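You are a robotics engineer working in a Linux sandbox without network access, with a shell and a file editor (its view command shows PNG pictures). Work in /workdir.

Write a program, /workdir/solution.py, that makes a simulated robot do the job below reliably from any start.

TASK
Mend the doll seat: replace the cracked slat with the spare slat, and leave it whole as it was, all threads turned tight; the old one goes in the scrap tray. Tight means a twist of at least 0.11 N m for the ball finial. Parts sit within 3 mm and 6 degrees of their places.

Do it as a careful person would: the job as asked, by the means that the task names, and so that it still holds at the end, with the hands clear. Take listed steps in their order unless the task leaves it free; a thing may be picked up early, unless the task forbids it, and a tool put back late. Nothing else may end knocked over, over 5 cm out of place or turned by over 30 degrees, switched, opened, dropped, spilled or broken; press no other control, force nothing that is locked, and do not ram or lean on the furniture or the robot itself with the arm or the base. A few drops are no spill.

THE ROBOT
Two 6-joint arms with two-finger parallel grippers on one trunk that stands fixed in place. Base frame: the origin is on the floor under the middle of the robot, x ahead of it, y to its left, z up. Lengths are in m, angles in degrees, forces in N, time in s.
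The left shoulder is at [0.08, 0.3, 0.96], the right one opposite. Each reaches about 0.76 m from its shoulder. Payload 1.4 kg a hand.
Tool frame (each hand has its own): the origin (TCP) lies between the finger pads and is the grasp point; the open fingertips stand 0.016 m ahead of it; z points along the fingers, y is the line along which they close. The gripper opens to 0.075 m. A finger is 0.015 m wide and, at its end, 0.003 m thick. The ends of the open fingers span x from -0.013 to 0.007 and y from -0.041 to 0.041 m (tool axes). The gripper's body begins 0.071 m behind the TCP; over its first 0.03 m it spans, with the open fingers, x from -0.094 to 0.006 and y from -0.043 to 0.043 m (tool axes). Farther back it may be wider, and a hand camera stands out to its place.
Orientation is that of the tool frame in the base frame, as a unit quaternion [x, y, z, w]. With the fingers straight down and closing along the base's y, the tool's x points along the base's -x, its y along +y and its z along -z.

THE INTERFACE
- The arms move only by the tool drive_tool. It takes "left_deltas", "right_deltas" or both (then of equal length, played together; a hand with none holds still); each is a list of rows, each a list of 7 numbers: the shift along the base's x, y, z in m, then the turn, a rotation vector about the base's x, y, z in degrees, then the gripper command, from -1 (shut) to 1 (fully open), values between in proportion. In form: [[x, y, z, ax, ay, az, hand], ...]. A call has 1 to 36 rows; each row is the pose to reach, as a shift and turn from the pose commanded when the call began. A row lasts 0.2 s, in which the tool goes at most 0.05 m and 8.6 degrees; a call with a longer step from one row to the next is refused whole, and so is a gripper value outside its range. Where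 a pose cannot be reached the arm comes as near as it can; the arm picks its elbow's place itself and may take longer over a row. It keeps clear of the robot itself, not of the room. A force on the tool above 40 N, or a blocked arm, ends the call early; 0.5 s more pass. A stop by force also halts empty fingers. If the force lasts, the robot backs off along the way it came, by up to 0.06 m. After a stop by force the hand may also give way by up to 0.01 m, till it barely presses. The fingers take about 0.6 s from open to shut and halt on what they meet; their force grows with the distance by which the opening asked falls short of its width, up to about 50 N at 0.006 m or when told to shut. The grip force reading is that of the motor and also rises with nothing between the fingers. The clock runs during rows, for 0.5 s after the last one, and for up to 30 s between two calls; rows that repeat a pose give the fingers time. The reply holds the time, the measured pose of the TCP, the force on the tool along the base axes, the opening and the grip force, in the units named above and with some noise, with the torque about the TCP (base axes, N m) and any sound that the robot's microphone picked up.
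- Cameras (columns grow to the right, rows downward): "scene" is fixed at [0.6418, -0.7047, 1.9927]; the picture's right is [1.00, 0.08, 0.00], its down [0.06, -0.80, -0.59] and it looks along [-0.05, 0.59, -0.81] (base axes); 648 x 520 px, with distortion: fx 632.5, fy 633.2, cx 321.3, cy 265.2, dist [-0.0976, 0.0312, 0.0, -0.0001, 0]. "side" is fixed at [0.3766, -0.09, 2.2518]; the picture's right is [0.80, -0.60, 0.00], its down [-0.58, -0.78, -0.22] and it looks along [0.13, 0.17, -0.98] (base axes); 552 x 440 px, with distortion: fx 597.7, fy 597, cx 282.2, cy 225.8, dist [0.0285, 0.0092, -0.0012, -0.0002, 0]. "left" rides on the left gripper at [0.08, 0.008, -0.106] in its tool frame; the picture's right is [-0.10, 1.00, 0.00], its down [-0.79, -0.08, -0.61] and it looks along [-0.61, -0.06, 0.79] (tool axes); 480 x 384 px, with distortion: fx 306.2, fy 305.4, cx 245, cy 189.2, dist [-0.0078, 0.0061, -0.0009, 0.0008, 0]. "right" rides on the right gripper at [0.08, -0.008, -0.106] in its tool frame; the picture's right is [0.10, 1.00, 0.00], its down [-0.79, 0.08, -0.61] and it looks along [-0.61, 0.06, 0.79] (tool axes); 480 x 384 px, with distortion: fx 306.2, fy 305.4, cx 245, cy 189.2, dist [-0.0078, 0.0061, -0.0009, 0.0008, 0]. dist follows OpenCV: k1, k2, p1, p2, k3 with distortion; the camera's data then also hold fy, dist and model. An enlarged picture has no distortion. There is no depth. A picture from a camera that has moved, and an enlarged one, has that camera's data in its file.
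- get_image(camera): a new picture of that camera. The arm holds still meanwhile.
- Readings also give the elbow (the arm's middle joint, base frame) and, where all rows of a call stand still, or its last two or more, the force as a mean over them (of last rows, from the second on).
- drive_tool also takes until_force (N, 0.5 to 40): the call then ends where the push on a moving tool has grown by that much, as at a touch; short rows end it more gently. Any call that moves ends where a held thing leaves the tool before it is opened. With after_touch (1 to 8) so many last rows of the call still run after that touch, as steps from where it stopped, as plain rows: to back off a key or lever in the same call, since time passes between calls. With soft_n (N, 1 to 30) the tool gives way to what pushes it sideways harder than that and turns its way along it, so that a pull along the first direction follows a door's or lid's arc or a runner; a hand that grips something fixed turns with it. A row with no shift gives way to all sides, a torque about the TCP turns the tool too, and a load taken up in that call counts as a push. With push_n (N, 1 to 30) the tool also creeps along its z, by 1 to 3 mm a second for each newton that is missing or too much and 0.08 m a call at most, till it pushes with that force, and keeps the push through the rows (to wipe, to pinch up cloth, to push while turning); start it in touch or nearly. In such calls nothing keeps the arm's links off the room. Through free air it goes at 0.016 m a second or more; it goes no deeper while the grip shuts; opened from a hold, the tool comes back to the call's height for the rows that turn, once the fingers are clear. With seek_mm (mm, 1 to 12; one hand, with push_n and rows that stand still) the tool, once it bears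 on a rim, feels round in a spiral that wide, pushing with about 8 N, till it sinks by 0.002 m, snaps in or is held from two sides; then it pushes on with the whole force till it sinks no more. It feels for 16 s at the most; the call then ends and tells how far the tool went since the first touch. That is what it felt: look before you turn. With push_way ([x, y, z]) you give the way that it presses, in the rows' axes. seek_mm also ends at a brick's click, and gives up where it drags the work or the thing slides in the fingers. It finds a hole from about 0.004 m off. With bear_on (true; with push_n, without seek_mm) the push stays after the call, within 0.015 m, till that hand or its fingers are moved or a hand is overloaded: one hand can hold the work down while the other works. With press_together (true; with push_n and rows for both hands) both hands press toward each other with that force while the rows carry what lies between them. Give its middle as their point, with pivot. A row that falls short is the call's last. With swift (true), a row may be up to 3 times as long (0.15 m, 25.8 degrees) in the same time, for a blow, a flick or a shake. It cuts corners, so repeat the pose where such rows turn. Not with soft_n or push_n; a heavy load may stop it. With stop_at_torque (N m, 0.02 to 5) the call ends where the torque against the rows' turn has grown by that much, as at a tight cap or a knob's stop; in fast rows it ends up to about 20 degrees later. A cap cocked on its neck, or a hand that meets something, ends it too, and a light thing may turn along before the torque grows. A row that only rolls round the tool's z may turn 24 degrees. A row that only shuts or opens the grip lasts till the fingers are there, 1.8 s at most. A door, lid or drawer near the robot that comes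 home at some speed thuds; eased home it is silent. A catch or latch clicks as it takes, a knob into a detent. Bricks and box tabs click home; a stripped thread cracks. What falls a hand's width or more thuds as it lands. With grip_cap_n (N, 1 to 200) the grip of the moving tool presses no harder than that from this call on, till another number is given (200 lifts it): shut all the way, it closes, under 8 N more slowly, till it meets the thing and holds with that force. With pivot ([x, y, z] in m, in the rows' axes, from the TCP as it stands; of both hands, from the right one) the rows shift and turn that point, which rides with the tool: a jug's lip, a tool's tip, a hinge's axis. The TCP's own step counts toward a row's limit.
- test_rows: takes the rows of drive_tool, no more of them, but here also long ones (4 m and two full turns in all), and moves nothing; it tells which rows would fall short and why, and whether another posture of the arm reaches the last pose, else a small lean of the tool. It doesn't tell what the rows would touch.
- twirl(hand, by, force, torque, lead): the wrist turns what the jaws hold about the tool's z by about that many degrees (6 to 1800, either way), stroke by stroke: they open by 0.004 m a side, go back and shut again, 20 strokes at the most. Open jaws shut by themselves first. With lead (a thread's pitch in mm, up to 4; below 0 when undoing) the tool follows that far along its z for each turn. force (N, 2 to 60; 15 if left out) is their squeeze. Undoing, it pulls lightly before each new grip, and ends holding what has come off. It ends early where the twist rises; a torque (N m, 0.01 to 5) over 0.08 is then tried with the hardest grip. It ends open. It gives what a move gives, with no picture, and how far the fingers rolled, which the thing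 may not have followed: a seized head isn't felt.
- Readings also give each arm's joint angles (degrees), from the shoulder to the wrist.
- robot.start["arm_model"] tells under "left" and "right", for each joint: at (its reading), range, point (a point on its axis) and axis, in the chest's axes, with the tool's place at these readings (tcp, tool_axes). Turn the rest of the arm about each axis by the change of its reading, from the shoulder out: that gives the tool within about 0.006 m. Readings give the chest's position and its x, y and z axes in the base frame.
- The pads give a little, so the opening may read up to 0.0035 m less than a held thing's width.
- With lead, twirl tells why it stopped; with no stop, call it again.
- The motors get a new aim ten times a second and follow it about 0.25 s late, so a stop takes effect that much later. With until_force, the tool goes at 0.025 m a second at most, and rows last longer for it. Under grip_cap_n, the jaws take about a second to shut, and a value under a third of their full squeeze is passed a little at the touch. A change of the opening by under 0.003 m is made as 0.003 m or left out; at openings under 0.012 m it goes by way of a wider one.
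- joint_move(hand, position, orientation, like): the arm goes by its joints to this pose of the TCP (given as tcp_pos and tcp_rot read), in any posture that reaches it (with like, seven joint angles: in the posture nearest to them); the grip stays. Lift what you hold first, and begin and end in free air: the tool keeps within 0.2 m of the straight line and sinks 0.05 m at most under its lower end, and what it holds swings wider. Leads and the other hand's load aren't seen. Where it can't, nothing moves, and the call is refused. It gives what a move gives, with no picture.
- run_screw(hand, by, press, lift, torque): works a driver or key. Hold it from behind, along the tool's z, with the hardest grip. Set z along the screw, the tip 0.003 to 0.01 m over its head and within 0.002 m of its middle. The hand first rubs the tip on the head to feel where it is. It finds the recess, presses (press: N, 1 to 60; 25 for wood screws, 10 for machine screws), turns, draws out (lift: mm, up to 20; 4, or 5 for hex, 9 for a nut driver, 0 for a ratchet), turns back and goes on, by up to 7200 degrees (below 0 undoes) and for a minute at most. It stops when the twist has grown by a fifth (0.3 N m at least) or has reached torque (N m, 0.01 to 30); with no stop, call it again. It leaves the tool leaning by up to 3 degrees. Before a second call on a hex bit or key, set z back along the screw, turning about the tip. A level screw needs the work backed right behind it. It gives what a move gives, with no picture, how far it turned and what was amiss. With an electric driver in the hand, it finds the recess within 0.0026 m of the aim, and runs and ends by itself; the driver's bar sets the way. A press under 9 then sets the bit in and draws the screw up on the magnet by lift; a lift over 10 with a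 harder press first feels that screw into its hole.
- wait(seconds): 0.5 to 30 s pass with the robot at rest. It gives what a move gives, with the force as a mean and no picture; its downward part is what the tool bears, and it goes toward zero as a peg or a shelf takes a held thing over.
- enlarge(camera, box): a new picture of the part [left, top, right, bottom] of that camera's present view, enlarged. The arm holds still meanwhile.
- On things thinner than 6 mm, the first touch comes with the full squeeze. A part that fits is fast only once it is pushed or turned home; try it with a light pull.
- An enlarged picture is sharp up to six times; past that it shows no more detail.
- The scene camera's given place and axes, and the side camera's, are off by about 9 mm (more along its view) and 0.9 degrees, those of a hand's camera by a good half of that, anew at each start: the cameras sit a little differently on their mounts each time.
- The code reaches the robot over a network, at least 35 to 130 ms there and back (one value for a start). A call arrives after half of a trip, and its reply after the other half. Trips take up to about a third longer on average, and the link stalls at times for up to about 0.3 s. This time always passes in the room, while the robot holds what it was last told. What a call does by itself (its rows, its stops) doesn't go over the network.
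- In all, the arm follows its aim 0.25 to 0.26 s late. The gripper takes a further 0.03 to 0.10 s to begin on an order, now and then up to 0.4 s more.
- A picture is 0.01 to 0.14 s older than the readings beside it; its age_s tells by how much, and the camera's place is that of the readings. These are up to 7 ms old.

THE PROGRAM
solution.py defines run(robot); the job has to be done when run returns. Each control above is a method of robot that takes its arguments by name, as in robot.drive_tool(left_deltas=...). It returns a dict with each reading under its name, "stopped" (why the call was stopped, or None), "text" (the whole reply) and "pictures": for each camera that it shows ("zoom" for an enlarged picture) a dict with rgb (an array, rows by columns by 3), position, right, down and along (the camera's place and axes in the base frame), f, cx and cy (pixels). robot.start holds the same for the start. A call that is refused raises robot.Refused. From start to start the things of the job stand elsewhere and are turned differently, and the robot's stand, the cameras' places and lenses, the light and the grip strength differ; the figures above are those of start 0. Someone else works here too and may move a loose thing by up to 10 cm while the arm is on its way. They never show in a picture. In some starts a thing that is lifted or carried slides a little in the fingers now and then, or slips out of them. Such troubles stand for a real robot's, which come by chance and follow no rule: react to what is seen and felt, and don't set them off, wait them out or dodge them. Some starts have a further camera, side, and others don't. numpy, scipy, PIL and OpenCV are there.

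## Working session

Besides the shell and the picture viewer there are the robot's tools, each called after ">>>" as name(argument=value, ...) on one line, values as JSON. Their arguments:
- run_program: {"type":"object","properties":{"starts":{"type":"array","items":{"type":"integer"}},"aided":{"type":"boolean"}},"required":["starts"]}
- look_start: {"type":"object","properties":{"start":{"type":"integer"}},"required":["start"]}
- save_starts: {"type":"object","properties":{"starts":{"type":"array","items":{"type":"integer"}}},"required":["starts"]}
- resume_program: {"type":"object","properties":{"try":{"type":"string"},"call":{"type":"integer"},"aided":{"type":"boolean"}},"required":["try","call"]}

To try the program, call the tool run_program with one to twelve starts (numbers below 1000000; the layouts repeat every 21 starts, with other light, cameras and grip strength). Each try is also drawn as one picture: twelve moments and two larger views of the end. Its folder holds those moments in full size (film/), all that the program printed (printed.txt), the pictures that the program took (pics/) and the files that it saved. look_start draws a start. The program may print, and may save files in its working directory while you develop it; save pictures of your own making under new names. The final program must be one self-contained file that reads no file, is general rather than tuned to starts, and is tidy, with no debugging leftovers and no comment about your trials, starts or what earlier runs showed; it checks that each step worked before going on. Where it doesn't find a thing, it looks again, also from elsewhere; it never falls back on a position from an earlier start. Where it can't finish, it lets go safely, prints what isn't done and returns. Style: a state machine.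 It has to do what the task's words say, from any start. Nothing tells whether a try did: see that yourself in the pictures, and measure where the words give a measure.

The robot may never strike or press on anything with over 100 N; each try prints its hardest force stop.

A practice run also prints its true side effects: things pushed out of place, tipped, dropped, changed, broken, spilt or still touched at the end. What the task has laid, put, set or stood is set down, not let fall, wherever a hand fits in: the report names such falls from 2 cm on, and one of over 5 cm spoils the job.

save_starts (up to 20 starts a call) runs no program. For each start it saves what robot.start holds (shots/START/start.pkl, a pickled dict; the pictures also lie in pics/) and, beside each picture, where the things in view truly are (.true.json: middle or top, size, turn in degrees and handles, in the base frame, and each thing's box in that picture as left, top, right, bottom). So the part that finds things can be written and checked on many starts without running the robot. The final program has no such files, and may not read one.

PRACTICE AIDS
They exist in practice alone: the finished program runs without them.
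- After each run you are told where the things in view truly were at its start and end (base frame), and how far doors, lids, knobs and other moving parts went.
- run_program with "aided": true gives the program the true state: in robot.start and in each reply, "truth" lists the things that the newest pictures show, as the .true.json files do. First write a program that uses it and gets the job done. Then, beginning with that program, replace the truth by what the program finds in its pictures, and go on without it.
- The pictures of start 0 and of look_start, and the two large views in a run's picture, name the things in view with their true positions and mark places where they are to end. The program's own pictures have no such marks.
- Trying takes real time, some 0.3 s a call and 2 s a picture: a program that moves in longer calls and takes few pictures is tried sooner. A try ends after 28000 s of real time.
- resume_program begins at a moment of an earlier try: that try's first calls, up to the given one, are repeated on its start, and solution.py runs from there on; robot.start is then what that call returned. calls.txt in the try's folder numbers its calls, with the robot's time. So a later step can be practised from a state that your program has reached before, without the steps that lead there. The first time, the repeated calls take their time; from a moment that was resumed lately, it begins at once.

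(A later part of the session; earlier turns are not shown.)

>>> run_program(starts=[6,8,17,18,1,3,9,11,14,4,7,10], aided=true)

```text
start 6: the program ran to its end; ended at 2229 s after 1472 calls; force stops 0; side effects: none; picture: runs/053_start6/film.png
truly, at the start (base frame, m): doll seat frame middle [0.484, 0.177, 0.815], turned 4.0 degrees; spare slat middle [0.235, 0.44, 0.746], turned -61.0 degrees; back slat middle [0.48, 0.236, 0.835], turned 4.0 degrees; back slat middle [0.48, 0.236, 0.869], turned 4.0 degrees; top rail middle [0.48, 0.236, 0.903], turned 4.0 degrees; ball finial middle [0.408, 0.231, 0.916], turned 4.0 degrees; ball finial middle [0.552, 0.241, 0.916], turned 4.0 degrees; cracked slat middle [0.48, 0.236, 0.801], turned 4.0 degrees; scrap top [0.676, -0.037, 0.724], turned -77.0 degrees; slat stand middle [0.262, 0.455, 0.73], turned -61.0 degrees; scrap tray middle [0.676, -0.037, 0.737], turned -77.0 degrees
truly, at the end (base frame, m): doll seat frame middle [0.482, 0.193, 0.815], turned 4.0 degrees; spare slat middle [0.478, 0.252, 0.801], turned 4.0 degrees; back slat middle [0.478, 0.252, 0.835], turned 4.0 degrees; back slat middle [0.478, 0.253, 0.869], turned 4.0 degrees; top rail middle [0.477, 0.251, 0.903], turned 4.0 degrees; ball finial middle [0.406, 0.247, 0.916], turned 100.0 degrees; ball finial middle [0.55, 0.257, 0.916], turned 78.0 degrees; cracked slat middle [0.685, -0.047, 0.728], turned 109.0 degrees; scrap top [0.677, -0.036, 0.724], turned -77.0 degrees; slat stand middle [0.262, 0.455, 0.73], turned -61.0 degrees
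Done: the seat is mended.

start 8: the program ran to its end; ended at 2272 s after 1412 calls; force stops 0; side effects: none; picture: runs/053_start8/film.png
truly, at the start (base frame, m): doll seat frame middle [0.371, 0.044, 0.815], turned -8.0 degrees; spare slat middle [0.217, 0.318, 0.746], turned -47.0 degrees; back slat middle [0.379, 0.103, 0.835], turned -8.0 degrees; back slat middle [0.379, 0.103, 0.869], turned -8.0 degrees; top rail middle [0.379, 0.103, 0.903], turned -8.0 degrees; ball finial middle [0.308, 0.113, 0.916], turned -8.0 degrees; ball finial middle [0.451, 0.092, 0.916], turned -8.0 degrees; cracked slat middle [0.379, 0.103, 0.801], turned -8.0 degrees; scrap top [0.601, -0.12, 0.724], turned -50.0 degrees; slat stand middle [0.239, 0.339, 0.73], turned -47.0 degrees; scrap tray middle [0.601, -0.12, 0.737], turned -50.0 degrees
truly, at the end (base frame, m): doll seat frame middle [0.378, 0.049, 0.815], turned -8.0 degrees; spare slat middle [0.386, 0.107, 0.801], turned 172.0 degrees; back slat middle [0.386, 0.107, 0.835], turned -8.0 degrees; back slat middle [0.386, 0.108, 0.869], turned -8.0 degrees; top rail middle [0.385, 0.107, 0.903], turned -8.0 degrees; ball finial middle [0.315, 0.117, 0.916], turned 90.0 degrees; ball finial middle [0.457, 0.098, 0.916], turned 70.0 degrees; cracked slat middle [0.593, -0.125, 0.741], turned -14.0 degrees; scrap top [0.601, -0.12, 0.724], turned -50.0 degrees; slat stand middle [0.239, 0.339, 0.73], turned -47.0 degrees; scrap tray middle [0.601, -0.12, 0.737], turned -50.0 degrees
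scrap: the scrap tray is not to be seen
Done: the seat is mended.

start 17: the program ran to its end; ended at 2082 s after 1402 calls; force stops 0; side effects: none; picture: runs/053_start17/film.png
truly, at the start (base frame, m): doll seat frame middle [0.468, 0.306, 0.815], turned -86.0 degrees; spare slat middle [0.21, 0.453, 0.746], turned -46.0 degrees; back slat middle [0.527, 0.311, 0.835], turned -86.0 degrees; back slat middle [0.527, 0.311, 0.869], turned -86.0 degrees; top rail middle [0.527, 0.311, 0.903], turned -86.0 degrees; ball finial middle [0.521, 0.382, 0.916], turned -86.0 degrees; ball finial middle [0.532, 0.239, 0.916], turned -86.0 degrees; cracked slat middle [0.527, 0.311, 0.801], turned -86.0 degrees; scrap top [0.654, 0.015, 0.724], turned -67.0 degrees; slat stand middle [0.231, 0.474, 0.73], turned -46.0 degrees; scrap tray middle [0.654, 0.015, 0.737], turned -67.0 degrees
truly, at the end (base frame, m): doll seat frame middle [0.443, 0.311, 0.815], turned -74.0 degrees; spare slat middle [0.5, 0.327, 0.801], turned 106.0 degrees; back slat middle [0.499, 0.327, 0.835], turned -74.0 degrees; back slat middle [0.499, 0.327, 0.869], turned -74.0 degrees; top rail middle [0.499, 0.327, 0.903], turned -74.0 degrees; ball finial middle [0.48, 0.396, 0.916], turned 33.0 degrees; ball finial middle [0.52, 0.258, 0.916], turned 39.0 degrees; cracked slat middle [0.661, 0.02, 0.728], turned -55.0 degrees; scrap top [0.654, 0.016, 0.724], turned -67.0 degrees; slat stand middle [0.232, 0.475, 0.73], turned -46.0 degrees
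Done: the seat is mended.

start 18: the program ran to its end; ended at 2001 s after 1290 calls; force stops 0; side effects: none; picture: runs/053_start18/film.png
truly, at the start (base frame, m): doll seat frame middle [0.388, 0.084, 0.815], turned 18.0 degrees; spare slat middle [0.2, 0.285, 0.746], turned -48.0 degrees; back slat middle [0.37, 0.14, 0.835], turned 18.0 degrees; back slat middle [0.37, 0.14, 0.869], turned 18.0 degrees; top rail middle [0.37, 0.14, 0.903], turned 18.0 degrees; ball finial middle [0.301, 0.118, 0.916], turned 18.0 degrees; ball finial middle [0.438, 0.162, 0.916], turned 18.0 degrees; cracked slat middle [0.37, 0.14, 0.801], turned 18.0 degrees; scrap top [0.585, -0.113, 0.724], turned -55.0 degrees; slat stand middle [0.222, 0.305, 0.73], turned -48.0 degrees; scrap tray middle [0.585, -0.113, 0.737], turned -55.0 degrees
truly, at the end (base frame, m): 
Done: the seat is mended.

start 1: the program ran to its end; ended at 2288 s after 1517 calls; force stops 0; side effects: none; picture: runs/053_start1/film.png
truly, at the start (base frame, m): doll seat frame middle [0.433, 0.063, 0.815], turned -55.0 degrees; spare slat middle [0.231, 0.272, 0.746], turned -38.0 degrees; back slat middle [0.481, 0.097, 0.835], turned -55.0 degrees; back slat middle [0.481, 0.097, 0.869], turned -55.0 degrees; top rail middle [0.481, 0.097, 0.903], turned -55.0 degrees; ball finial middle [0.44, 0.156, 0.916], turned -55.0 degrees; ball finial middle [0.523, 0.038, 0.916], turned -55.0 degrees; cracked slat middle [0.481, 0.097, 0.801], turned -55.0 degrees; scrap top [0.652, -0.16, 0.724], turned -47.0 degrees; slat stand middle [0.249, 0.296, 0.73], turned -38.0 degrees; scrap tray middle [0.652, -0.16, 0.737], turned -47.0 degrees
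truly, at the end (base frame, m): doll seat frame middle [0.439, 0.069, 0.815], turned -58.0 degrees; spare slat middle [0.489, 0.099, 0.801], turned -59.0 degrees; back slat middle [0.489, 0.1, 0.835], turned -58.0 degrees; back slat middle [0.489, 0.1, 0.869], turned -58.0 degrees; top rail middle [0.488, 0.1, 0.903], turned -58.0 degrees; ball finial middle [0.452, 0.161, 0.916], turned 44.0 degrees; ball finial middle [0.527, 0.039, 0.916], turned -21.0 degrees; cracked slat middle [0.66, -0.158, 0.728], turned -32.0 degrees; scrap top [0.652, -0.16, 0.724], turned -47.0 degrees; slat stand middle [0.25, 0.296, 0.73], turned -38.0 degrees; scrap tray middle [0.652, -0.16, 0.737], turned -47.0 degrees
fetch: the left hand does not get where it should
Done: the seat is mended.

start 3: the program ran to its end; ended at 1856 s after 1202 calls; force stops 0; side effects: none; picture: runs/053_start3/film.png
truly, at the start (base frame, m): doll seat frame middle [0.446, 0.089, 0.815], turned -19.0 degrees; spare slat middle [0.291, 0.289, 0.746], turned -40.0 degrees; back slat middle [0.465, 0.145, 0.835], turned -19.0 degrees; back slat middle [0.465, 0.145, 0.869], turned -19.0 degrees; top rail middle [0.465, 0.145, 0.903], turned -19.0 degrees; ball finial middle [0.396, 0.168, 0.916], turned -19.0 degrees; ball finial middle [0.533, 0.122, 0.916], turned -19.0 degrees; cracked slat middle [0.465, 0.145, 0.801], turned -19.0 degrees; scrap top [0.737, -0.176, 0.724], turned -66.0 degrees; slat stand middle [0.311, 0.312, 0.73], turned -40.0 degrees; scrap tray middle [0.737, -0.176, 0.737], turned -66.0 degrees
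truly, at the end (base frame, m): doll seat frame middle [0.454, 0.108, 0.815], turned -26.0 degrees; spare slat middle [0.48, 0.16, 0.801], turned -26.0 degrees; back slat middle [0.48, 0.16, 0.835], turned -26.0 degrees; back slat middle [0.48, 0.16, 0.869], turned -26.0 degrees; top rail middle [0.479, 0.161, 0.903], turned -26.0 degrees; ball finial middle [0.442, 0.322, 0.744], turned -2.0 degrees; ball finial middle [0.606, 0.465, 0.735], turned 18.0 degrees; cracked slat middle [0.746, -0.181, 0.728], turned 91.0 degrees; scrap top [0.737, -0.176, 0.724], turned -66.0 degrees; slat stand middle [0.311, 0.313, 0.73], turned -40.0 degrees
scrap: the cracked slat is not down in the tray
scrap: the cracked slat is not down in the tray
fetch: the top rail is not to be seen
fetch: the left finial is not to be seen
fetch: the left arm was stopped: stopped in row 6 (left hand): the arm was blocked; the commanded pose is now the measured one
fetch: the left arm was stopped: stopped in row 6 (left hand): the arm was blocked; the commanded pose is now the measured one
fetch: the left arm was stopped: stopped in row 6 (left hand): the arm was blocked; the commanded pose is now the measured one
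Not done: the right finial is not in its place; the left finial is not in its place; the right finial is not tight; the left finial is not tight

start 9: the program ran to its end; ended at 2094 s after 1396 calls; force stops 0; side effects: none; picture: runs/053_start9/film.png
truly, at the start (base frame, m): doll seat frame middle [0.404, 0.051, 0.815], turned -10.0 degrees; spare slat middle [0.196, 0.278, 0.746], turned -32.0 degrees; back slat middle [0.414, 0.109, 0.835], turned -10.0 degrees; back slat middle [0.414, 0.109, 0.869], turned -10.0 degrees; top rail middle [0.414, 0.109, 0.903], turned -10.0 degrees; ball finial middle [0.343, 0.121, 0.916], turned -10.0 degrees; ball finial middle [0.485, 0.096, 0.916], turned -10.0 degrees; cracked slat middle [0.414, 0.109, 0.801], turned -10.0 degrees; scrap top [0.622, -0.154, 0.724], turned -61.0 degrees; slat stand middle [0.212, 0.304, 0.73], turned -32.0 degrees; scrap tray middle [0.622, -0.154, 0.737], turned -61.0 degrees
truly, at the end (base frame, m): doll seat frame middle [0.414, 0.065, 0.815], turned -15.0 degrees; spare slat middle [0.429, 0.122, 0.801], turned -15.0 degrees; back slat middle [0.429, 0.122, 0.835], turned -15.0 degrees; back slat middle [0.429, 0.122, 0.869], turned -15.0 degrees; top rail middle [0.429, 0.122, 0.903], turned -15.0 degrees; ball finial middle [0.36, 0.141, 0.916], turned 53.0 degrees; ball finial middle [0.499, 0.104, 0.916], turned -5.0 degrees; cracked slat middle [0.627, -0.152, 0.741], turned 118.0 degrees; scrap top [0.622, -0.154, 0.724], turned -61.0 degrees; glue bottle middle [0.28, 0.803, 1.106], turned -45.0 degrees; slat stand middle [0.212, 0.303, 0.73], turned -32.0 degrees; scrap tray middle [0.622, -0.154, 0.737], turned -61.0 degrees
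Done: the seat is mended.

start 11: the program ran to its end; ended at 1739 s after 1288 calls; force stops 2, the hardest at 40 N; side effects: none; picture: runs/053_start11/film.png
truly, at the start (base frame, m): doll seat frame middle [0.436, 0.141, 0.815], turned -60.0 degrees; spare slat middle [0.209, 0.38, 0.746], turned -54.0 degrees; back slat middle [0.487, 0.171, 0.835], turned -60.0 degrees; back slat middle [0.487, 0.171, 0.869], turned -60.0 degrees; top rail middle [0.487, 0.171, 0.903], turned -60.0 degrees; ball finial middle [0.451, 0.233, 0.916], turned -60.0 degrees; ball finial middle [0.524, 0.109, 0.916], turned -60.0 degrees; cracked slat middle [0.487, 0.171, 0.801], turned -60.0 degrees; scrap top [0.664, -0.035, 0.724], turned -7.0 degrees; slat stand middle [0.233, 0.398, 0.73], turned -54.0 degrees; scrap tray middle [0.664, -0.035, 0.737], turned -7.0 degrees
truly, at the end (base frame, m): doll seat frame middle [0.432, 0.133, 0.815], turned -58.0 degrees; spare slat middle [0.482, 0.165, 0.801], turned -59.0 degrees; back slat middle [0.482, 0.164, 0.835], turned -59.0 degrees; back slat middle [0.482, 0.165, 0.869], turned -59.0 degrees; top rail middle [0.482, 0.163, 0.903], turned -58.0 degrees; ball finial middle [0.216, 0.27, 0.744], turned -91.0 degrees; ball finial middle [0.503, 0.572, 0.734], turned 52.0 degrees; cracked slat middle [0.661, -0.027, 0.728], turned 116.0 degrees; scrap top [0.666, -0.034, 0.724], turned -7.0 degrees; slat stand middle [0.234, 0.398, 0.73], turned -54.0 degrees
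fetch: the left finial is not to be seen
fetch: the left arm was stopped: stopped in row 19 (left hand): the force on the tool passed its limit at 40 N (the readings are from after the stop); the commanded pose is now the measured one
fetch: the left arm was stopped: stopped in row 10 (left hand): the force on the tool passed its limit at 40 N (the readings are from after the stop); the commanded pose is now the measured one
fetch: the left arm was stopped: stopped in row 21 (left hand): the arm was blocked (forearm on something outside); the commanded pose is now the measured one
Not done: the right finial is not in its place; the left finial is not in its place; the right finial is not tight; the left finial is not tight

start 14: the program ran to its end; ended at 2579 s after 1731 calls; force stops 0; side effects: none; picture: runs/053_start14/film.png
truly, at the start (base frame, m): doll seat frame middle [0.436, 0.119, 0.815], turned -87.0 degrees; spare slat middle [0.27, 0.366, 0.746], turned -61.0 degrees; back slat middle [0.495, 0.122, 0.835], turned -87.0 degrees; back slat middle [0.495, 0.122, 0.869], turned -87.0 degrees; top rail middle [0.495, 0.122, 0.903], turned -87.0 degrees; ball finial middle [0.492, 0.194, 0.916], turned -87.0 degrees; ball finial middle [0.498, 0.05, 0.916], turned -87.0 degrees; cracked slat middle [0.495, 0.122, 0.801], turned -87.0 degrees; scrap top [0.691, -0.104, 0.724], turned -23.0 degrees; slat stand middle [0.296, 0.381, 0.73], turned -61.0 degrees; scrap tray middle [0.691, -0.104, 0.737], turned -23.0 degrees
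truly, at the end (base frame, m): doll seat frame middle [0.411, 0.083, 0.815], turned -71.0 degrees; spare slat middle [0.27, 0.366, 0.746], turned -61.0 degrees; back slat middle [0.467, 0.102, 0.801], turned -70.0 degrees; back slat middle [0.468, 0.102, 0.835], turned -71.0 degrees; top rail middle [0.467, 0.102, 0.903], turned 110.0 degrees; ball finial middle [0.491, 0.034, 0.916], turned -49.0 degrees; cracked slat middle [0.687, -0.117, 0.728], turned -50.0 degrees; scrap top [0.691, -0.104, 0.724], turned -23.0 degrees; slat stand middle [0.296, 0.381, 0.73], turned -61.0 degrees
park: the slat stand is not to be seen
park: the slat stand is not to be seen
fetch: the spare slat is not to be seen
search: the spare slat is not to be seen
fetch: the middle slat is not to be seen
fetch: the right finial is not to be seen
fetch: the left arm was stopped: stopped in row 17 (left hand): the arm was blocked; the commanded pose is now the measured one
fetch: the left arm was stopped: stopped in row 20 (left hand): the arm was blocked (forearm on something outside); the commanded pose is now the measured one
fetch: the left arm was stopped: stopped in row 24 (left hand): the arm was blocked (forearm on something outside); the commanded pose is now the measured one
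Not done: the right finial is not in its place; the right finial is not tight

start 4: the program ran to its end; ended at 2239 s after 1522 calls; force stops 0; side effects: none; picture: runs/053_start4/film.png
truly, at the start (base frame, m): doll seat frame middle [0.444, 0.078, 0.815], turned 2.0 degrees; spare slat middle [0.199, 0.287, 0.746], turned -37.0 degrees; back slat middle [0.442, 0.137, 0.835], turned 2.0 degrees; back slat middle [0.442, 0.137, 0.869], turned 2.0 degrees; top rail middle [0.442, 0.137, 0.903], turned 2.0 degrees; ball finial middle [0.37, 0.134, 0.916], turned 2.0 degrees; ball finial middle [0.514, 0.14, 0.916], turned 2.0 degrees; cracked slat middle [0.442, 0.137, 0.801], turned 2.0 degrees; scrap top [0.636, -0.122, 0.724], turned -56.0 degrees; slat stand middle [0.216, 0.311, 0.73], turned -37.0 degrees; scrap tray middle [0.636, -0.122, 0.737], turned -56.0 degrees
truly, at the end (base frame, m): doll seat frame middle [0.45, 0.079, 0.815], turned 4.0 degrees; spare slat middle [0.446, 0.138, 0.801], turned 4.0 degrees; back slat middle [0.446, 0.138, 0.835], turned 4.0 degrees; back slat middle [0.446, 0.138, 0.869], turned 4.0 degrees; top rail middle [0.445, 0.138, 0.903], turned 4.0 degrees; ball finial middle [0.374, 0.133, 0.916], turned 72.0 degrees; ball finial middle [0.518, 0.142, 0.916], turned 59.0 degrees; cracked slat middle [0.635, -0.121, 0.741], turned -18.0 degrees; scrap top [0.636, -0.122, 0.724], turned -56.0 degrees; slat stand middle [0.217, 0.312, 0.73], turned -36.0 degrees; scrap tray middle [0.636, -0.122, 0.737], turned -56.0 degrees
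Done: the seat is mended.

start 7: the program ran to its end; ended at 2041 s after 1347 calls; force stops 0; side effects: none; picture: runs/053_start7/film.png
truly, at the start (base frame, m): doll seat frame middle [0.445, 0.078, 0.815], turned -17.0 degrees; spare slat middle [0.194, 0.344, 0.746], turned -53.0 degrees; back slat middle [0.463, 0.134, 0.835], turned -17.0 degrees; back slat middle [0.463, 0.134, 0.869], turned -17.0 degrees; top rail middle [0.463, 0.134, 0.903], turned -17.0 degrees; ball finial middle [0.394, 0.156, 0.916], turned -17.0 degrees; ball finial middle [0.532, 0.113, 0.916], turned -17.0 degrees; cracked slat middle [0.463, 0.134, 0.801], turned -17.0 degrees; scrap top [0.646, -0.096, 0.724], turned -84.0 degrees; slat stand middle [0.218, 0.362, 0.73], turned -53.0 degrees; scrap tray middle [0.646, -0.096, 0.737], turned -84.0 degrees
truly, at the end (base frame, m): doll seat frame middle [0.45, 0.099, 0.815], turned -30.0 degrees; spare slat middle [0.479, 0.15, 0.801], turned -30.0 degrees; back slat middle [0.479, 0.15, 0.835], turned -30.0 degrees; back slat middle [0.479, 0.15, 0.869], turned -30.0 degrees; top rail middle [0.48, 0.149, 0.903], turned -30.0 degrees; ball finial middle [0.417, 0.186, 0.916], turned 72.0 degrees; ball finial middle [0.542, 0.114, 0.916], turned 15.0 degrees; cracked slat middle [0.649, -0.084, 0.728], turned -50.0 degrees; scrap top [0.646, -0.096, 0.724], turned -84.0 degrees; slat stand middle [0.219, 0.363, 0.73], turned -53.0 degrees; scrap tray middle [0.646, -0.096, 0.737], turned -84.0 degrees
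Done: the seat is mended.

start 10: the program ran to its end; ended at 2366 s after 1574 calls; force stops 1, the hardest at 40 N; side effects: none; picture: runs/053_start10/film.png
truly, at the start (base frame, m): doll seat frame middle [0.393, 0.081, 0.815], turned -80.0 degrees; spare slat middle [0.201, 0.386, 0.746], turned -48.0 degrees; back slat middle [0.451, 0.091, 0.835], turned -80.0 degrees; back slat middle [0.451, 0.091, 0.869], turned -80.0 degrees; top rail middle [0.451, 0.091, 0.903], turned -80.0 degrees; ball finial middle [0.438, 0.162, 0.916], turned -80.0 degrees; ball finial middle [0.464, 0.021, 0.916], turned -80.0 degrees; cracked slat middle [0.451, 0.091, 0.801], turned -80.0 degrees; scrap top [0.671, -0.062, 0.724], turned -37.0 degrees; slat stand middle [0.224, 0.406, 0.73], turned -48.0 degrees; scrap tray middle [0.671, -0.062, 0.737], turned -37.0 degrees
truly, at the end (base frame, m): doll seat frame middle [0.379, 0.061, 0.815], turned -74.0 degrees; spare slat middle [0.435, 0.077, 0.801], turned -74.0 degrees; back slat middle [0.435, 0.077, 0.835], turned -74.0 degrees; back slat middle [0.435, 0.077, 0.869], turned -74.0 degrees; top rail middle [0.435, 0.077, 0.903], turned -73.0 degrees; ball finial middle [0.355, 0.402, 0.744], turned -47.0 degrees; ball finial middle [0.495, -0.154, 0.732], turned -134.0 degrees; cracked slat middle [0.671, -0.061, 0.728], turned 119.0 degrees; scrap top [0.674, -0.061, 0.724], turned -38.0 degrees; slat stand middle [0.225, 0.407, 0.73], turned -47.0 degrees; glue bottle middle [0.28, 0.874, 1.106], turned -45.0 degrees
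scrap: the cracked slat is not down in the tray
tighten: the left finial is not between the fingers
search: the left finial is not to be seen
fetch: the left arm was stopped: stopped in row 21 (left hand): the arm was blocked (forearm on something outside); the commanded pose is now the measured one
fetch: the left arm was stopped: stopped in row 12 (left hand): the force on the tool passed its limit at 40 N (the readings are from after the stop); the commanded pose is now the measured one
fetch: the left finial is not to be seen
fetch: the left arm was stopped: stopped in row 7 (left hand): the arm was blocked; the commanded pose is now the measured one
Not done: the right finial is not in its place; the left finial is not in its place; the right finial is not tight; the left finial is not tight
```

```bash
cd /workdir; ls runs | tail -15; wc -l dev/p*.py; cat runs/053_start3/log.txt | cut -c1-220 | tail -150
```

```text
050_start8
051_start8
052_start8
053_start1
053_start10
053_start11
053_start14
053_start17
053_start18
053_start3
053_start4
053_start6
053_start7
053_start8
053_start9
    94 dev/p1_geom.py
    75 dev/p2_shapes.py
   350 dev/p3_vision.py
   389 dev/p4_arm.py
   421 dev/p5_scene.py
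   685 dev/p6_work.py
   303 dev/p7_job.py
    15 dev/plot.py
  2332 total
1391 sunk (0, 0) [ 1.6  -0.36 -9.41 -0.27  3.51  0.29] [ -5.61 -13.2 ]
      truth ('doll se', 454, 107, 815, -26.0, 0) ('back sl', 481, 159, 895, -26.0, 4)
      look#919 [-1.6  0.4 -0.1 -2.  -0.2 -1.3] seat [479. 158.] -26 seat:144/149 tray:48/61 topsla:4/4
1396 home [ 0.44 -0.05  4.06 -0.36  0.21 -0.53]
      truth ('doll se', 454, 107, 815, -26.0, 0) ('back sl', 480, 160, 835, -26.0, 0) ('back sl', 479, 161, 873, -26.0, 1)
1398 sink 5.3 of 10.5
1400 sink 0.5 of 10.5
      look#923 [-1.7  0.3 -0.1 -2.  -0.3 -1.3] seat [479. 158.] -26 seat:151/153 tray:48/65
1400 home [ 1.02  0.05 -0.04 -0.51  0.29 -0.34]
      truth ('doll se', 454, 108, 815, -26.0, 0) ('back sl', 480, 160, 835, -26.0, 0) ('back sl', 480, 161, 869, -26.0, 1)
      look#926 [-1.8  0.3 -0.1 -2.1 -0.3 -1.2] seat [479. 158.] -25 seat:186/193 tray:38/53 topsla:17/17
## cp 926 fetch top rail t=1404.2
1404 fetch by left [-35.    0.   19.5   0.  -10.    0. ]
      look#931 [-1.7  0.6  0.1 -2.1 -1.3 -0.7] seat [478. 159.] -25 seat:69/87 stand:51/51 tray:2/4 middle:31/31 topsla:32/33 toprai:50/53 rightf:8/10 leftfi:0/14 spares:30/30
      look#933 [-1.7  0.6  0.1 -2.1 -1.3 -0.7] seat [479. 160.] -25 seat:5/6 stand:82/88 toprai:0/137 rightf:21/21
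TROUBLE 1414.9 fetch Missing('the top rail is not to be seen') ['fetch', 'take', 'close_on', 'travel', 'look', 'look']
## cp 933 recover  t=1414.9
## cp 941 search top rail t=1432.0
## cp 994 shots t=1519.2
      truth ('cracked', 746, -181, 728, 91.0, 90)
1519 find top rail 35 221 9 [477. 158. 890.] 1 -24
1519 find top rail 333 345 9 [445. 448. 722.] 1 -45
## cp 994 fetch top rail t=1519.2
1519 fetch by left [-35.    0.   19.5   0.  -20.    0. ]
      look#1000 [-1.6  0.7  0.3 -2.  -1.2 -0.7] seat [480. 161.] -25 seat:85/97 stand:62/62 tray:12/12 middle:20/20 topsla:16/18 toprai:44/44 rightf:12/14 leftfi:2/17 spares:21/21
      look#1002 [-1.8  0.6  0.3 -2.  -1.2 -0.4] seat [481. 159.] -24 seat:53/58 stand:49/71 tray:4/6 toprai:114/119 leftfi:4/23
1559 align [-0.66  0.12 -6.71 -0.05 -0.17  0.49]
      look#1004 [-1.5  0.4  0.3 -1.9 -1.  -0.7] seat [480. 158.] -23 seat:39/41 stand:50/67 toprai:132/134 leftfi:5/16
1561 align [-0.49 -0.52 -1.7  -0.29 -0.11 -0.16]
      look#1011 [-1.5  0.5  0.3 -1.8 -1.1 -0.7] seat [481. 158.] -23 seat:37/39 stand:52/67 toprai:123/132 leftfi:5/16
1568 align [-0.17 -0.04  0.12 -0.19 -0.17 -0.  ]
      look#1013 [-1.5  0.4  0.3 -1.9 -1.2 -0.6] seat [480. 158.] -23 seat:39/44 stand:73/85 toprai:83/89 rightf:4/6 leftfi:3/27
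      look#1015 [-1.9  0.2  0.4 -2.  -1.5 -0.4] seat [481. 159.] -24 seat:62/66 stand:66/85 toprai:88/88 rightf:10/10 leftfi:4/28
## cp 1015 fit top rail t=1572.2
      look#1018 [-1.7 -0.5  0.3 -1.8 -0.1 -1.4] seat [480. 160.] -26 seat:66/68 tray:58/61 topsla:11/11 toprai:82/85
      look#1020 [-1.7 -0.4  0.3 -1.8 -0.3 -1.6] seat [479. 161.] -26 seat:74/74 tray:46/55 toprai:79/81
      look#1023 [-1.8 -0.5  0.3 -1.9 -0.5 -1.4] seat [478. 161.] -26 seat:128/141 tray:59/67 toprai:318/350
1581 align [ 1.47 -1.69 -1.24  0.19 -0.76  0.41]
      look#1030 [-1.7 -0.4  0.3 -1.8 -0.3 -1.7] seat [479. 160.] -26 seat:74/76 tray:45/56 toprai:77/80
1590 align [ 1.07 -0.63 -3.28 -0.01 -0.44  0.  ]
      look#1037 [-1.7 -0.4  0.3 -1.7 -0.2 -1.7] seat [480. 160.] -26 seat:79/79 tray:51/58 toprai:77/80
1597 align [-0.49  0.41 -1.8   0.13 -0.36 -0.03]
      look#1041 [-1.8 -0.4  0.3 -1.8 -0.5 -1.6] seat [479. 161.] -26 seat:135/135 tray:57/68 toprai:314/345
1599 align [-0.65  0.03  2.48  0.64 -0.51  0.01]
      look#1050 [-1.9 -0.5  0.3 -1.8 -0.4 -1.6] seat [478. 161.] -26 seat:136/136 tray:58/71 toprai:315/354
1608 align [ 0.14 -0.49 -0.96  0.73 -0.11 -0.04]
      look#1056 [-1.9 -0.5  0.3 -1.8 -0.3 -1.5] seat [478. 161.] -26 seat:140/140 tray:61/71 toprai:315/351
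1613 align [ 0.06 -0.18 -1.16  0.75 -0.06  0.02]
      look#1060 [-2.6 -0.3 -0.  -2.  -1.7 -1.8] seat [478. 162.] -26 seat:71/119 tray:42/69 toprai:308/346
1616 sunk (0, 0) [ 0.75  1.21 -5.13 -1.99 -0.36  0.31] [-5.57 -4.69]
      truth ('doll se', 454, 108, 815, -26.0, 0) ('top rai', 478, 162, 927, -26.0, 1)
      look#1062 [-2.4 -0.5  0.  -1.5 -0.3 -2.7] seat [480. 161.] -26 seat:87/87 tray:40/55 toprai:58/58
1621 home [-0.82 -0.23  6.27  1.89  0.78 -0.23]
      truth ('doll se', 454, 108, 815, -26.0, 0) ('top rai', 479, 160, 907, -26.0, 2)
1623 sink 2.9 of 9.4
1624 sink 0.1 of 9.4
      look#1066 [-2.3 -0.4  0.  -1.4 -0.4 -2.7] seat [480. 161.] -26 seat:88/88 tray:43/54 toprai:57/57
1625 home [ 0.08 -0.18  3.08  1.65  0.95 -0.17]
      truth ('doll se', 454, 108, 815, -26.0, 0) ('top rai', 479, 160, 905, -26.0, 2)
      look#1069 [-2.5 -0.4  0.1 -1.6 -0.5 -2.4] seat [480. 161.] -26 seat:73/73 tray:46/61 toprai:94/94
## cp 1069 fetch left finial t=1629.0
1629 fetch by left [ -3.39  -3.57  24.18  14.61 -33.97  44.97]
      look#1074 [-2.5 -0.4  0.1 -1.6 -0.5 -2.4] seat [480. 161.] -26 
      look#1076 [-2.5 -0.4  0.1 -1.6 -0.5 -2.4] seat [480. 161.] -26 leftfi:11/38
TROUBLE 1638.7 fetch Missing('the left finial is not to be seen') ['fetch', 'take', 'close_on', 'travel', 'look', 'look']
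## cp 1076 recover  t=1638.7
## cp 1084 search left finial t=1654.1
## cp 1137 shots t=1740.6
      truth ('cracked', 746, -181, 728, 91.0, 90)
1741 find left finial 32 87 9 [546. 131. 907.] 1 -26
1741 find left finial 24 28 4 [181. 498. 744.] 74 58
## cp 1137 fetch left finial t=1740.6
1741 fetch by left [ -8.49   0.    26.17   0.   -45.     0.  ]
   REPLY 1141 stopped stopped in row 6 (left hand): the arm was blocked; the commanded pose is now the measured one
   REPLY 1141 the left forearm leant on something, up to 14 N 
   REPLY 1141 stops so far 1
   REPLY 1141 stopped in row 6 (left hand) the arm was blocked; the commanded pose is now the measured one
   REPLY 1142 stops so far 1
TROUBLE 1774.8 fetch Trouble('the left arm was stopped: stopped in row 6 (left hand): the arm was blocked; the commanded pose is now the measured one') ['fetch', 'take', 'close_on', 'travel', 'fly', 'go']
## cp 1142 recover  t=1774.8
   REPLY 1143 stops so far 1
   REPLY 1144 stops so far 1
   REPLY 1145 stops so far 1
   REPLY 1146 stops so far 1
   REPLY 1147 stops so far 1
   REPLY 1148 stops so far 1
   REPLY 1149 stops so far 1
   REPLY 1150 stops so far 1
## cp 1150 fetch left finial t=1787.5
1788 fetch by left [-10.03   0.    23.73   0.   -60.     0.  ]
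   REPLY 1154 stops so far 1
   REPLY 1155 stopped stopped in row 6 (left hand): the arm was blocked; the commanded pose is now the measured one
   REPLY 1155 the left forearm leant on something, up to 17 N 
   REPLY 1155 stops so far 2
   REPLY 1155 stopped in row 6 (left hand) the arm was blocked; the commanded pose is now the measured one
   REPLY 1156 stops so far 2
TROUBLE 1791.8 fetch Trouble('the left arm was stopped: stopped in row 6 (left hand): the arm was blocked; the commanded pose is now the measured one') ['fetch', 'take', 'close_on', 'travel', 'fly', 'go']
## cp 1156 recover  t=1791.8
   REPLY 1157 stops so far 2
   REPLY 1158 stops so far 2
   REPLY 1159 stops so far 2
   REPLY 1160 stops so far 2
   REPLY 1161 stops so far 2
   REPLY 1162 stops so far 2
   REPLY 1163 stops so far 2
   REPLY 1164 stops so far 2
## cp 1164 fetch left finial t=1804.2
1804 fetch by left [ -7.84   0.    26.88   0.   -40.     0.  ]
   REPLY 1168 stops so far 2
   REPLY 1169 stopped stopped in row 6 (left hand): the arm was blocked; the commanded pose is now the measured one
   REPLY 1169 the left forearm leant on something, up to 18 N 
   REPLY 1169 stops so far 3
   REPLY 1169 stopped in row 6 (left hand) the arm was blocked; the commanded pose is now the measured one
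   REPLY 1170 stops so far 3
TROUBLE 1808.6 fetch Trouble('the left arm was stopped: stopped in row 6 (left hand): the arm was blocked; the commanded pose is now the measured one') ['fetch', 'take', 'close_on', 'travel', 'fly', 'go']
## cp 1170 recover  t=1808.6
   REPLY 1171 stops so far 3
   REPLY 1172 stops so far 3
   REPLY 1173 stops so far 3
   REPLY 1174 stops so far 3
   REPLY 1175 stops so far 3
   REPLY 1176 stops so far 3
   REPLY 1177 stops so far 3
   REPLY 1178 stops so far 3
   REPLY 1179 stops so far 3
   REPLY 1180 stops so far 3
   REPLY 1181 stops so far 3
   REPLY 1182 stops so far 3
   REPLY 1183 stops so far 3
   REPLY 1184 stops so far 3
   REPLY 1185 stops so far 3
   REPLY 1186 stops so far 3
   REPLY 1187 stops so far 3
   REPLY 1188 stops so far 3
   REPLY 1189 stops so far 3
   REPLY 1190 stops so far 3
   REPLY 1191 stops so far 3
   REPLY 1192 stops so far 3
   REPLY 1193 stops so far 3
   REPLY 1194 stops so far 3
   REPLY 1195 stops so far 3
   REPLY 1196 stops so far 3
   REPLY 1197 stops so far 3
   REPLY 1198 stops so far 3
   REPLY 1199 stops so far 3
   REPLY 1200 stops so far 3
   REPLY 1201 stops so far 3
   REPLY 1202 stops so far 3
## cp 1202 end t=1856.2
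{'drive_tool': [699, 1733.8], 'joint_move': [98, 73.1], 'get_image': [293, 198.2], 'enlarge': [87, 105.9], 'test_rows': [25, 50.3]}
```

```bash
cd /workdir/dev; cat p7_job.py
```

```text
# ---------------------------------------------------------------- the job

# Where the hands look from: bearing and distance from the shoulder, height, heading of the camera.
LEFT_VIEWS = [(40, 0.34, 0.98, 0), (38, 0.33, 1.02, -95), (20, 0.28, 1.03, -55), (-20, 0.27, 1.03, 0),
              (-15, 0.30, 1.02, 95), (20, 0.36, 1.02, 110)]
MORE_LEFT_VIEWS = [(35, 0.42, 1.03, 60), (30, 0.50, 1.05, -70), (5, 0.42, 1.05, 10), (-20, 0.50, 1.05, 80),
                   (-35, 0.38, 1.03, -20), (-30, 0.33, 1.0, -130)]
RIGHT_VIEWS = [(30, 0.42, 1.0, 10), (20, 0.36, 1.0, 0), (35, 0.42, 1.0, 30), (15, 0.38, 1.0, 50)]
MORE_RIGHT_VIEWS = [(5, 0.42, 1.05, -10), (40, 0.48, 1.05, 70), (45, 0.48, 1.05, -20)]
LEFT_REST, RIGHT_REST = (40, 0.34, 1.0, 0), (0, 0.3, 1.0, 0)
MOST_FAILURES, MOST_VISITS = 4, 12


def pick(options, choice):
    """One of the first few options, another for each new attempt; None if there are none."""
    options = list(islice(options, choice + 1))
    return options[choice % len(options)] if options else None


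class Job:
    """The state machine: what is known of the parts decides which state comes next."""

    def __init__(self, robot):
        self.link = Link(robot)
        self.scene = Scene([Arm(self.link, side) for side in ("left", "right")])
        self.left, self.right = (Worker(arm, self.scene, rest) for arm, rest in zip(self.scene.arms, (LEFT_REST, RIGHT_REST)))
        self.cracked = self.seat_place = None
        self.upset = self.inspected = False
        self.failures, self.visits, self.attempt = Counter(), Counter(), 0

    def run(self):
        while (step := self.next_step()) and self.failures[step] < MOST_FAILURES and self.visits[step] < MOST_VISITS:
            if stop_here(self, step): return  # dev
            self.perform(step)
        if step:
            self.give_up()
        left_over = self.left_over()
        print("Not done: " + "; ".join(left_over) if left_over else "Done: the seat is mended.")

    def perform(self, step):
        """Go through one state; trouble in it leads to recover, and then to another attempt."""
        state, *arguments = step
        self.attempt = self.failures[step]
        self.scene.leeway = 6 * MM * self.attempt
        self.visits[step] += 1
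        try:
            state(*arguments)
            del self.failures[step]
        except (Trouble, np.linalg.LinAlgError) as trouble:
            print(f"{state.__name__}: {trouble}")
            log("TROUBLE", NOW[0], state.__name__, repr(trouble)[:150], [f.name for f in traceback.extract_tb(trouble.__traceback__)][1:])  # dev
            self.failures[step] += 1
            self.upset = True
            if isinstance(trouble, Missing) and trouble.thing.status != HELD:
                self.scene.lose(trouble.thing)

    def next_step(self):
        """The state that is due, with the part that it is about; None once all is done."""
        scene = self.scene
        if self.upset:
            return self.recover,
        if scene.lost:
            return self.search, scene.lost[0]
        if self.cracked is None:
            return self.find_crack,
        for worker in (self.left, self.right):
            if worker.load:
                return self.state_for_load(worker), worker.load
        if scene.work_place is None:
            return self.draw_near,
        if self.cracked.status != SCRAPPED:
            for part in [*self.in_the_way(), self.cracked]:
                if part.status == SEATED:
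                    return self.remove, part
            return self.fetch, self.cracked
        for part in [scene.spare, *self.in_the_way()[::-1]]:
            if part.status == PARKED:
                return self.fetch, part
            if part.kind is FINIALS and not part.tight:
                return self.tighten, part
            if part.kind is not FINIALS and not part.at_home and scene.finials[-1].status != SEATED:
                return self.remove, part
        if self.displaced():
            return self.put_back,
        return None if self.inspected else (self.inspect,)

    def state_for_load(self, worker):
        """What is to be done with the part in this hand."""
        part = worker.load
        if worker is self.right:
            return self.scrap if part is self.cracked else self.hand_over
        if part.kind is not FINIALS and by_edges(part.grip):
            return self.hand_over if part.grip[2, 1] > 0 else self.park
        if part is self.cracked:
            return self.hand_over
        return self.fit if self.cracked.status == SCRAPPED and worker.home_for(part) is not None else self.park

    def in_the_way(self):
        """The parts that must come off before the cracked slat, in that order."""
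        scene = self.scene
        return [*scene.finials, scene.rail, *scene.slats[:scene.slats.index(self.cracked):-1]]

    def displaced(self):
        """Whether the seat stands well off the place where it was found."""
        miss = gap(self.scene.seat.world @ shift(*SEAT_MIDDLE), self.seat_place @ shift(*SEAT_MIDDLE))
        return np.linalg.norm(miss[:2]) > 0.028 or abs(miss[5]) > 16 * DEG

    def left_over(self):
        """What is not done, in words."""
        if self.cracked is None:
            return ["the cracked slat has not been found, so the seat is as it was"]
        parts = [part for part in self.scene.parts if part is not self.cracked]
        return (["the cracked slat is not in the scrap tray"] * (self.cracked.status != SCRAPPED)
                + [f"the {part.name} is not in its place" for part in parts if not part.at_home]
                + [f"the {part.name} is not tight" for part in parts if not part.tight]
                + ["the seat is not back where it stood"] * bool(self.displaced()))

    # ---- states

    def search(self, _):
        """Look over the table with both hands for whatever has no known place; from more sides on a new attempt."""
        scene, first = self.scene, self.seat_place is None
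        more = self.attempt > 0 or not first
        left = self.left.tour(LEFT_VIEWS + MORE_LEFT_VIEWS * more)
        self.left.rest()
        right = self.right.tour(RIGHT_VIEWS + MORE_RIGHT_VIEWS * (self.attempt > 0))
        self.right.rest()
        dumpshots(self, left + right)  # dev
        for shots in (left, right):
            if first and not shots[0].arm.calibrated:
                shots[0].arm.calibrate(shots)
        seat_lost = not scene.seat.known
        for thing, shots in ((scene.stand, left), (scene.seat, left), (scene.tray, right)):
            if not thing.known and not scene.find(thing, shots if first and not more else left + right):
                raise Missing(thing)
        if scene.stand.world[:2, 1] @ (scene.stand.world[:2, 3] - self.left.arm.chain.points[0][:2]) < 0:
            scene.stand.place(scene.stand.local @ turn(z=180), sigma=scene.stand.sigma)
        if first:
            for blur in (20.0, 10.0):
                scene.adjust(left + right, blur)
            scene.finials.sort(key=lambda part: np.linalg.norm(part.world[:3, 3] - self.left.arm.chain.points[0]))
            self.seat_place = scene.seat.world
        elif seat_lost:
            scene.work_place = None
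        for part in scene.lost:
            if not scene.find_part(part, left + right):
                raise Missing(part)

    def find_crack(self):
        """See which slat has a line across its face."""
        scene = self.scene
        view = self.left.face_seat(self.attempt).views[-1]
        scores = [blemish(view, slat) for slat in scene.slats]
        note("crack", np.array(scores))  # dev
        if max(scores) < (3 - 0.4 * self.attempt) * sorted(scores)[-2]:
            raise Trouble("no slat is plainly cracked")
        self.cracked = scene.slats[int(np.argmax(scores))]
        self.cracked.name, scene.spare.home = "cracked slat", self.cracked.home

    def draw_near(self):
        """Bring the seat within easy reach."""
        scene = self.scene
        place = self.left.work_place()
        if scene.rail.at_home and not np.allclose(place, scene.seat.world):
            self.left.slide_seat(place)
        scene.work_place = scene.seat.world

    def remove(self, part):
        """Take a part off the seat."""
        if part.kind is FINIALS:
            self.left.unscrew(part)
        else:
            grip = pick(self.left.seat_grips(part, part.home), self.attempt)
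            if grip is None:
                raise Trouble(f"the {part.name} is out of reach")
            self.left.take(part, grip)
        self.left.draw_out(part)

    def park(self, part):
        """Set the part in the left hand aside."""
        place = pick(self.left.free_places(part), 3 * self.attempt)
        if place is None:
            raise Trouble(f"there is no room for the {part.name}")
        note("place", mmdeg(gap(np.eye(4), inverse(self.scene.stand.world) @ place)))  # dev
        self.left.set_down(part, place)

    def fetch(self, part):
        """Pick a part up from the table, by a grip that serves for the next step if there is one."""
        left, right, frame = self.left, self.right, part.world
        good, makeshift = left.table_grips(part, frame)
        options = [*product([left], good), *product([left], makeshift)]
        if part.kind is not FINIALS and not upright(frame):
            options = [*product([right], good + makeshift * (part is self.cracked)), *options]
        elif part is self.cracked:
            options = [*product([right], part.kind.grips), *options]
        option = pick((option for option in options if option[0].lifts(part, option[1], frame)), self.attempt)
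        if option is None:
            raise Trouble(f"the {part.name} is out of reach")
        worker, grip = option
        note("fetch by", worker.arm.side, mmdeg(gap(fingers_down(), grip)))  # dev
        if worker is right:
            left.rest()
        worker.take(part, grip)
        worker.lift()

    def fit(self, part):
        """Put the part in the left hand into the seat."""
        home = self.left.home_for(part)
        if part.kind is FINIALS:
            self.left.perch(part, home)
            self.left.start_thread(part)
        else:
            self.left.enter(part, home)
            self.left.slide_home(part, home)

    def tighten(self, finial):
        self.left.screw(finial)

    def hand_over(self, part):
        """Pass a slat or the rail, held flat between the shoulders, to the other hand."""
        giver, taker = (self.left, self.right) if self.left.load else (self.right, self.left)
        giver.focus = part
        giver.fly(self.meeting(part, giver, taker)[0] @ part.grip)
        giver.measure(part)
        taker.take_over(part, self.meeting(part, giver, taker)[1])
        giver.withdraw()
        taker.measure(part)

    def meeting(self, part, giver, taker):
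        """A pose of the part, over the table if that can be, and a grip on it for the hand that takes it."""
        grips = part.kind.under if taker is self.right else taker.table_grips(part, np.eye(4))[0] + part.kind.grips
        hand = hand_bodies(part.grip, part.width(part.grip) + 2 * MARGIN)
        grips = [grip for grip in grips if clearance(hand_bodies(grip, part.width(grip) + 2 * MARGIN), hand) > 6 * MM]
        between = (self.scene.seat.world[:2, 3] + self.scene.tray.world[:2, 3]) / 2
        spots = [share * between + (1 - share) * np.array([0.4, 0]) for share in (0.7, 0.35, 0)]
        rolls = (-90,) if not by_edges(part.grip) else (-125, -110) if giver is self.left else (-55, -70)
        frames = [shift(*spot, 1.1) @ turn(z=yaw) @ turn(x=roll) @ turn(z=sense)
                  for spot in spots for roll in rolls for yaw in (0, 15, -15) for sense in (0, 180)]

        def ease(option):
            frame, grip = option
            return min(EASY, giver.arm.room(frame @ part.grip), taker.arm.room(frame @ grip),
                       taker.arm.room(frame @ grip @ shift(z=-0.08)))

        options = [(frame, grip) for grip in grips for frame in frames]
        best = next((option for option in options if ease(option) >= EASY), None) or max(options, key=ease, default=None)
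        if best is None or ease(best) < 3:
            raise Trouble(f"the hands find no way to pass the {part.name}")
        return best

    def scrap(self, slat):
        """Set the cracked slat down in the tray."""
        self.right.lay_in_tray(slat)
        self.right.rest()

    def put_back(self):
        """Slide the seat back to where it was found."""
        self.left.slide_seat(self.seat_place)

    def inspect(self):
        """See that every part is down in its place, and take the hands clear."""
        parts = self.scene.group(self.scene.seat)[1:]
        for part in parts:
            part.place(part.home, part.parent, spread(1, 1, 3, 1, 1, 1))
        self.left.face_seat(self.attempt)
        note("inspect", [(part.name, mmdeg(gap(part.home, part.local))[2]) for part in parts])  # dev
        self.left.rest()
        self.inspected = True

    def recover(self):
        """After trouble: see what the hands still hold, and get them clear of the seat and of each other."""
        scene = self.scene
        for worker in (self.left, self.right):
            if worker.load:
                worker.arm.close(HARD)
                if worker.has_slipped():
                    scene.lose(worker.load)
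            if not worker.load:
                worker.withdraw()
        part = self.left.load
        if part and scene.engaged(part):
            self.left.focus = scene.seat
            if self.attempt < 2:
                self.left.measure(part)
                self.left.draw_out(part)
            else:
                self.left.let_go(part, partial(scene.put_home, height=scene.on_seat(part)[2, 3]))
        self.upset = False

    def give_up(self):
        """Set down whatever the hands hold and take them clear."""
        for worker, state in ((self.left, self.park), (self.right, self.scrap)):
            self.perform((self.recover,))
            for last_resort in (state, worker.lower_and_open):
                if worker.load:
                    self.perform((last_resort, worker.load))
        self.perform((self.recover,))


def run(robot):
    Job(robot).run()
```

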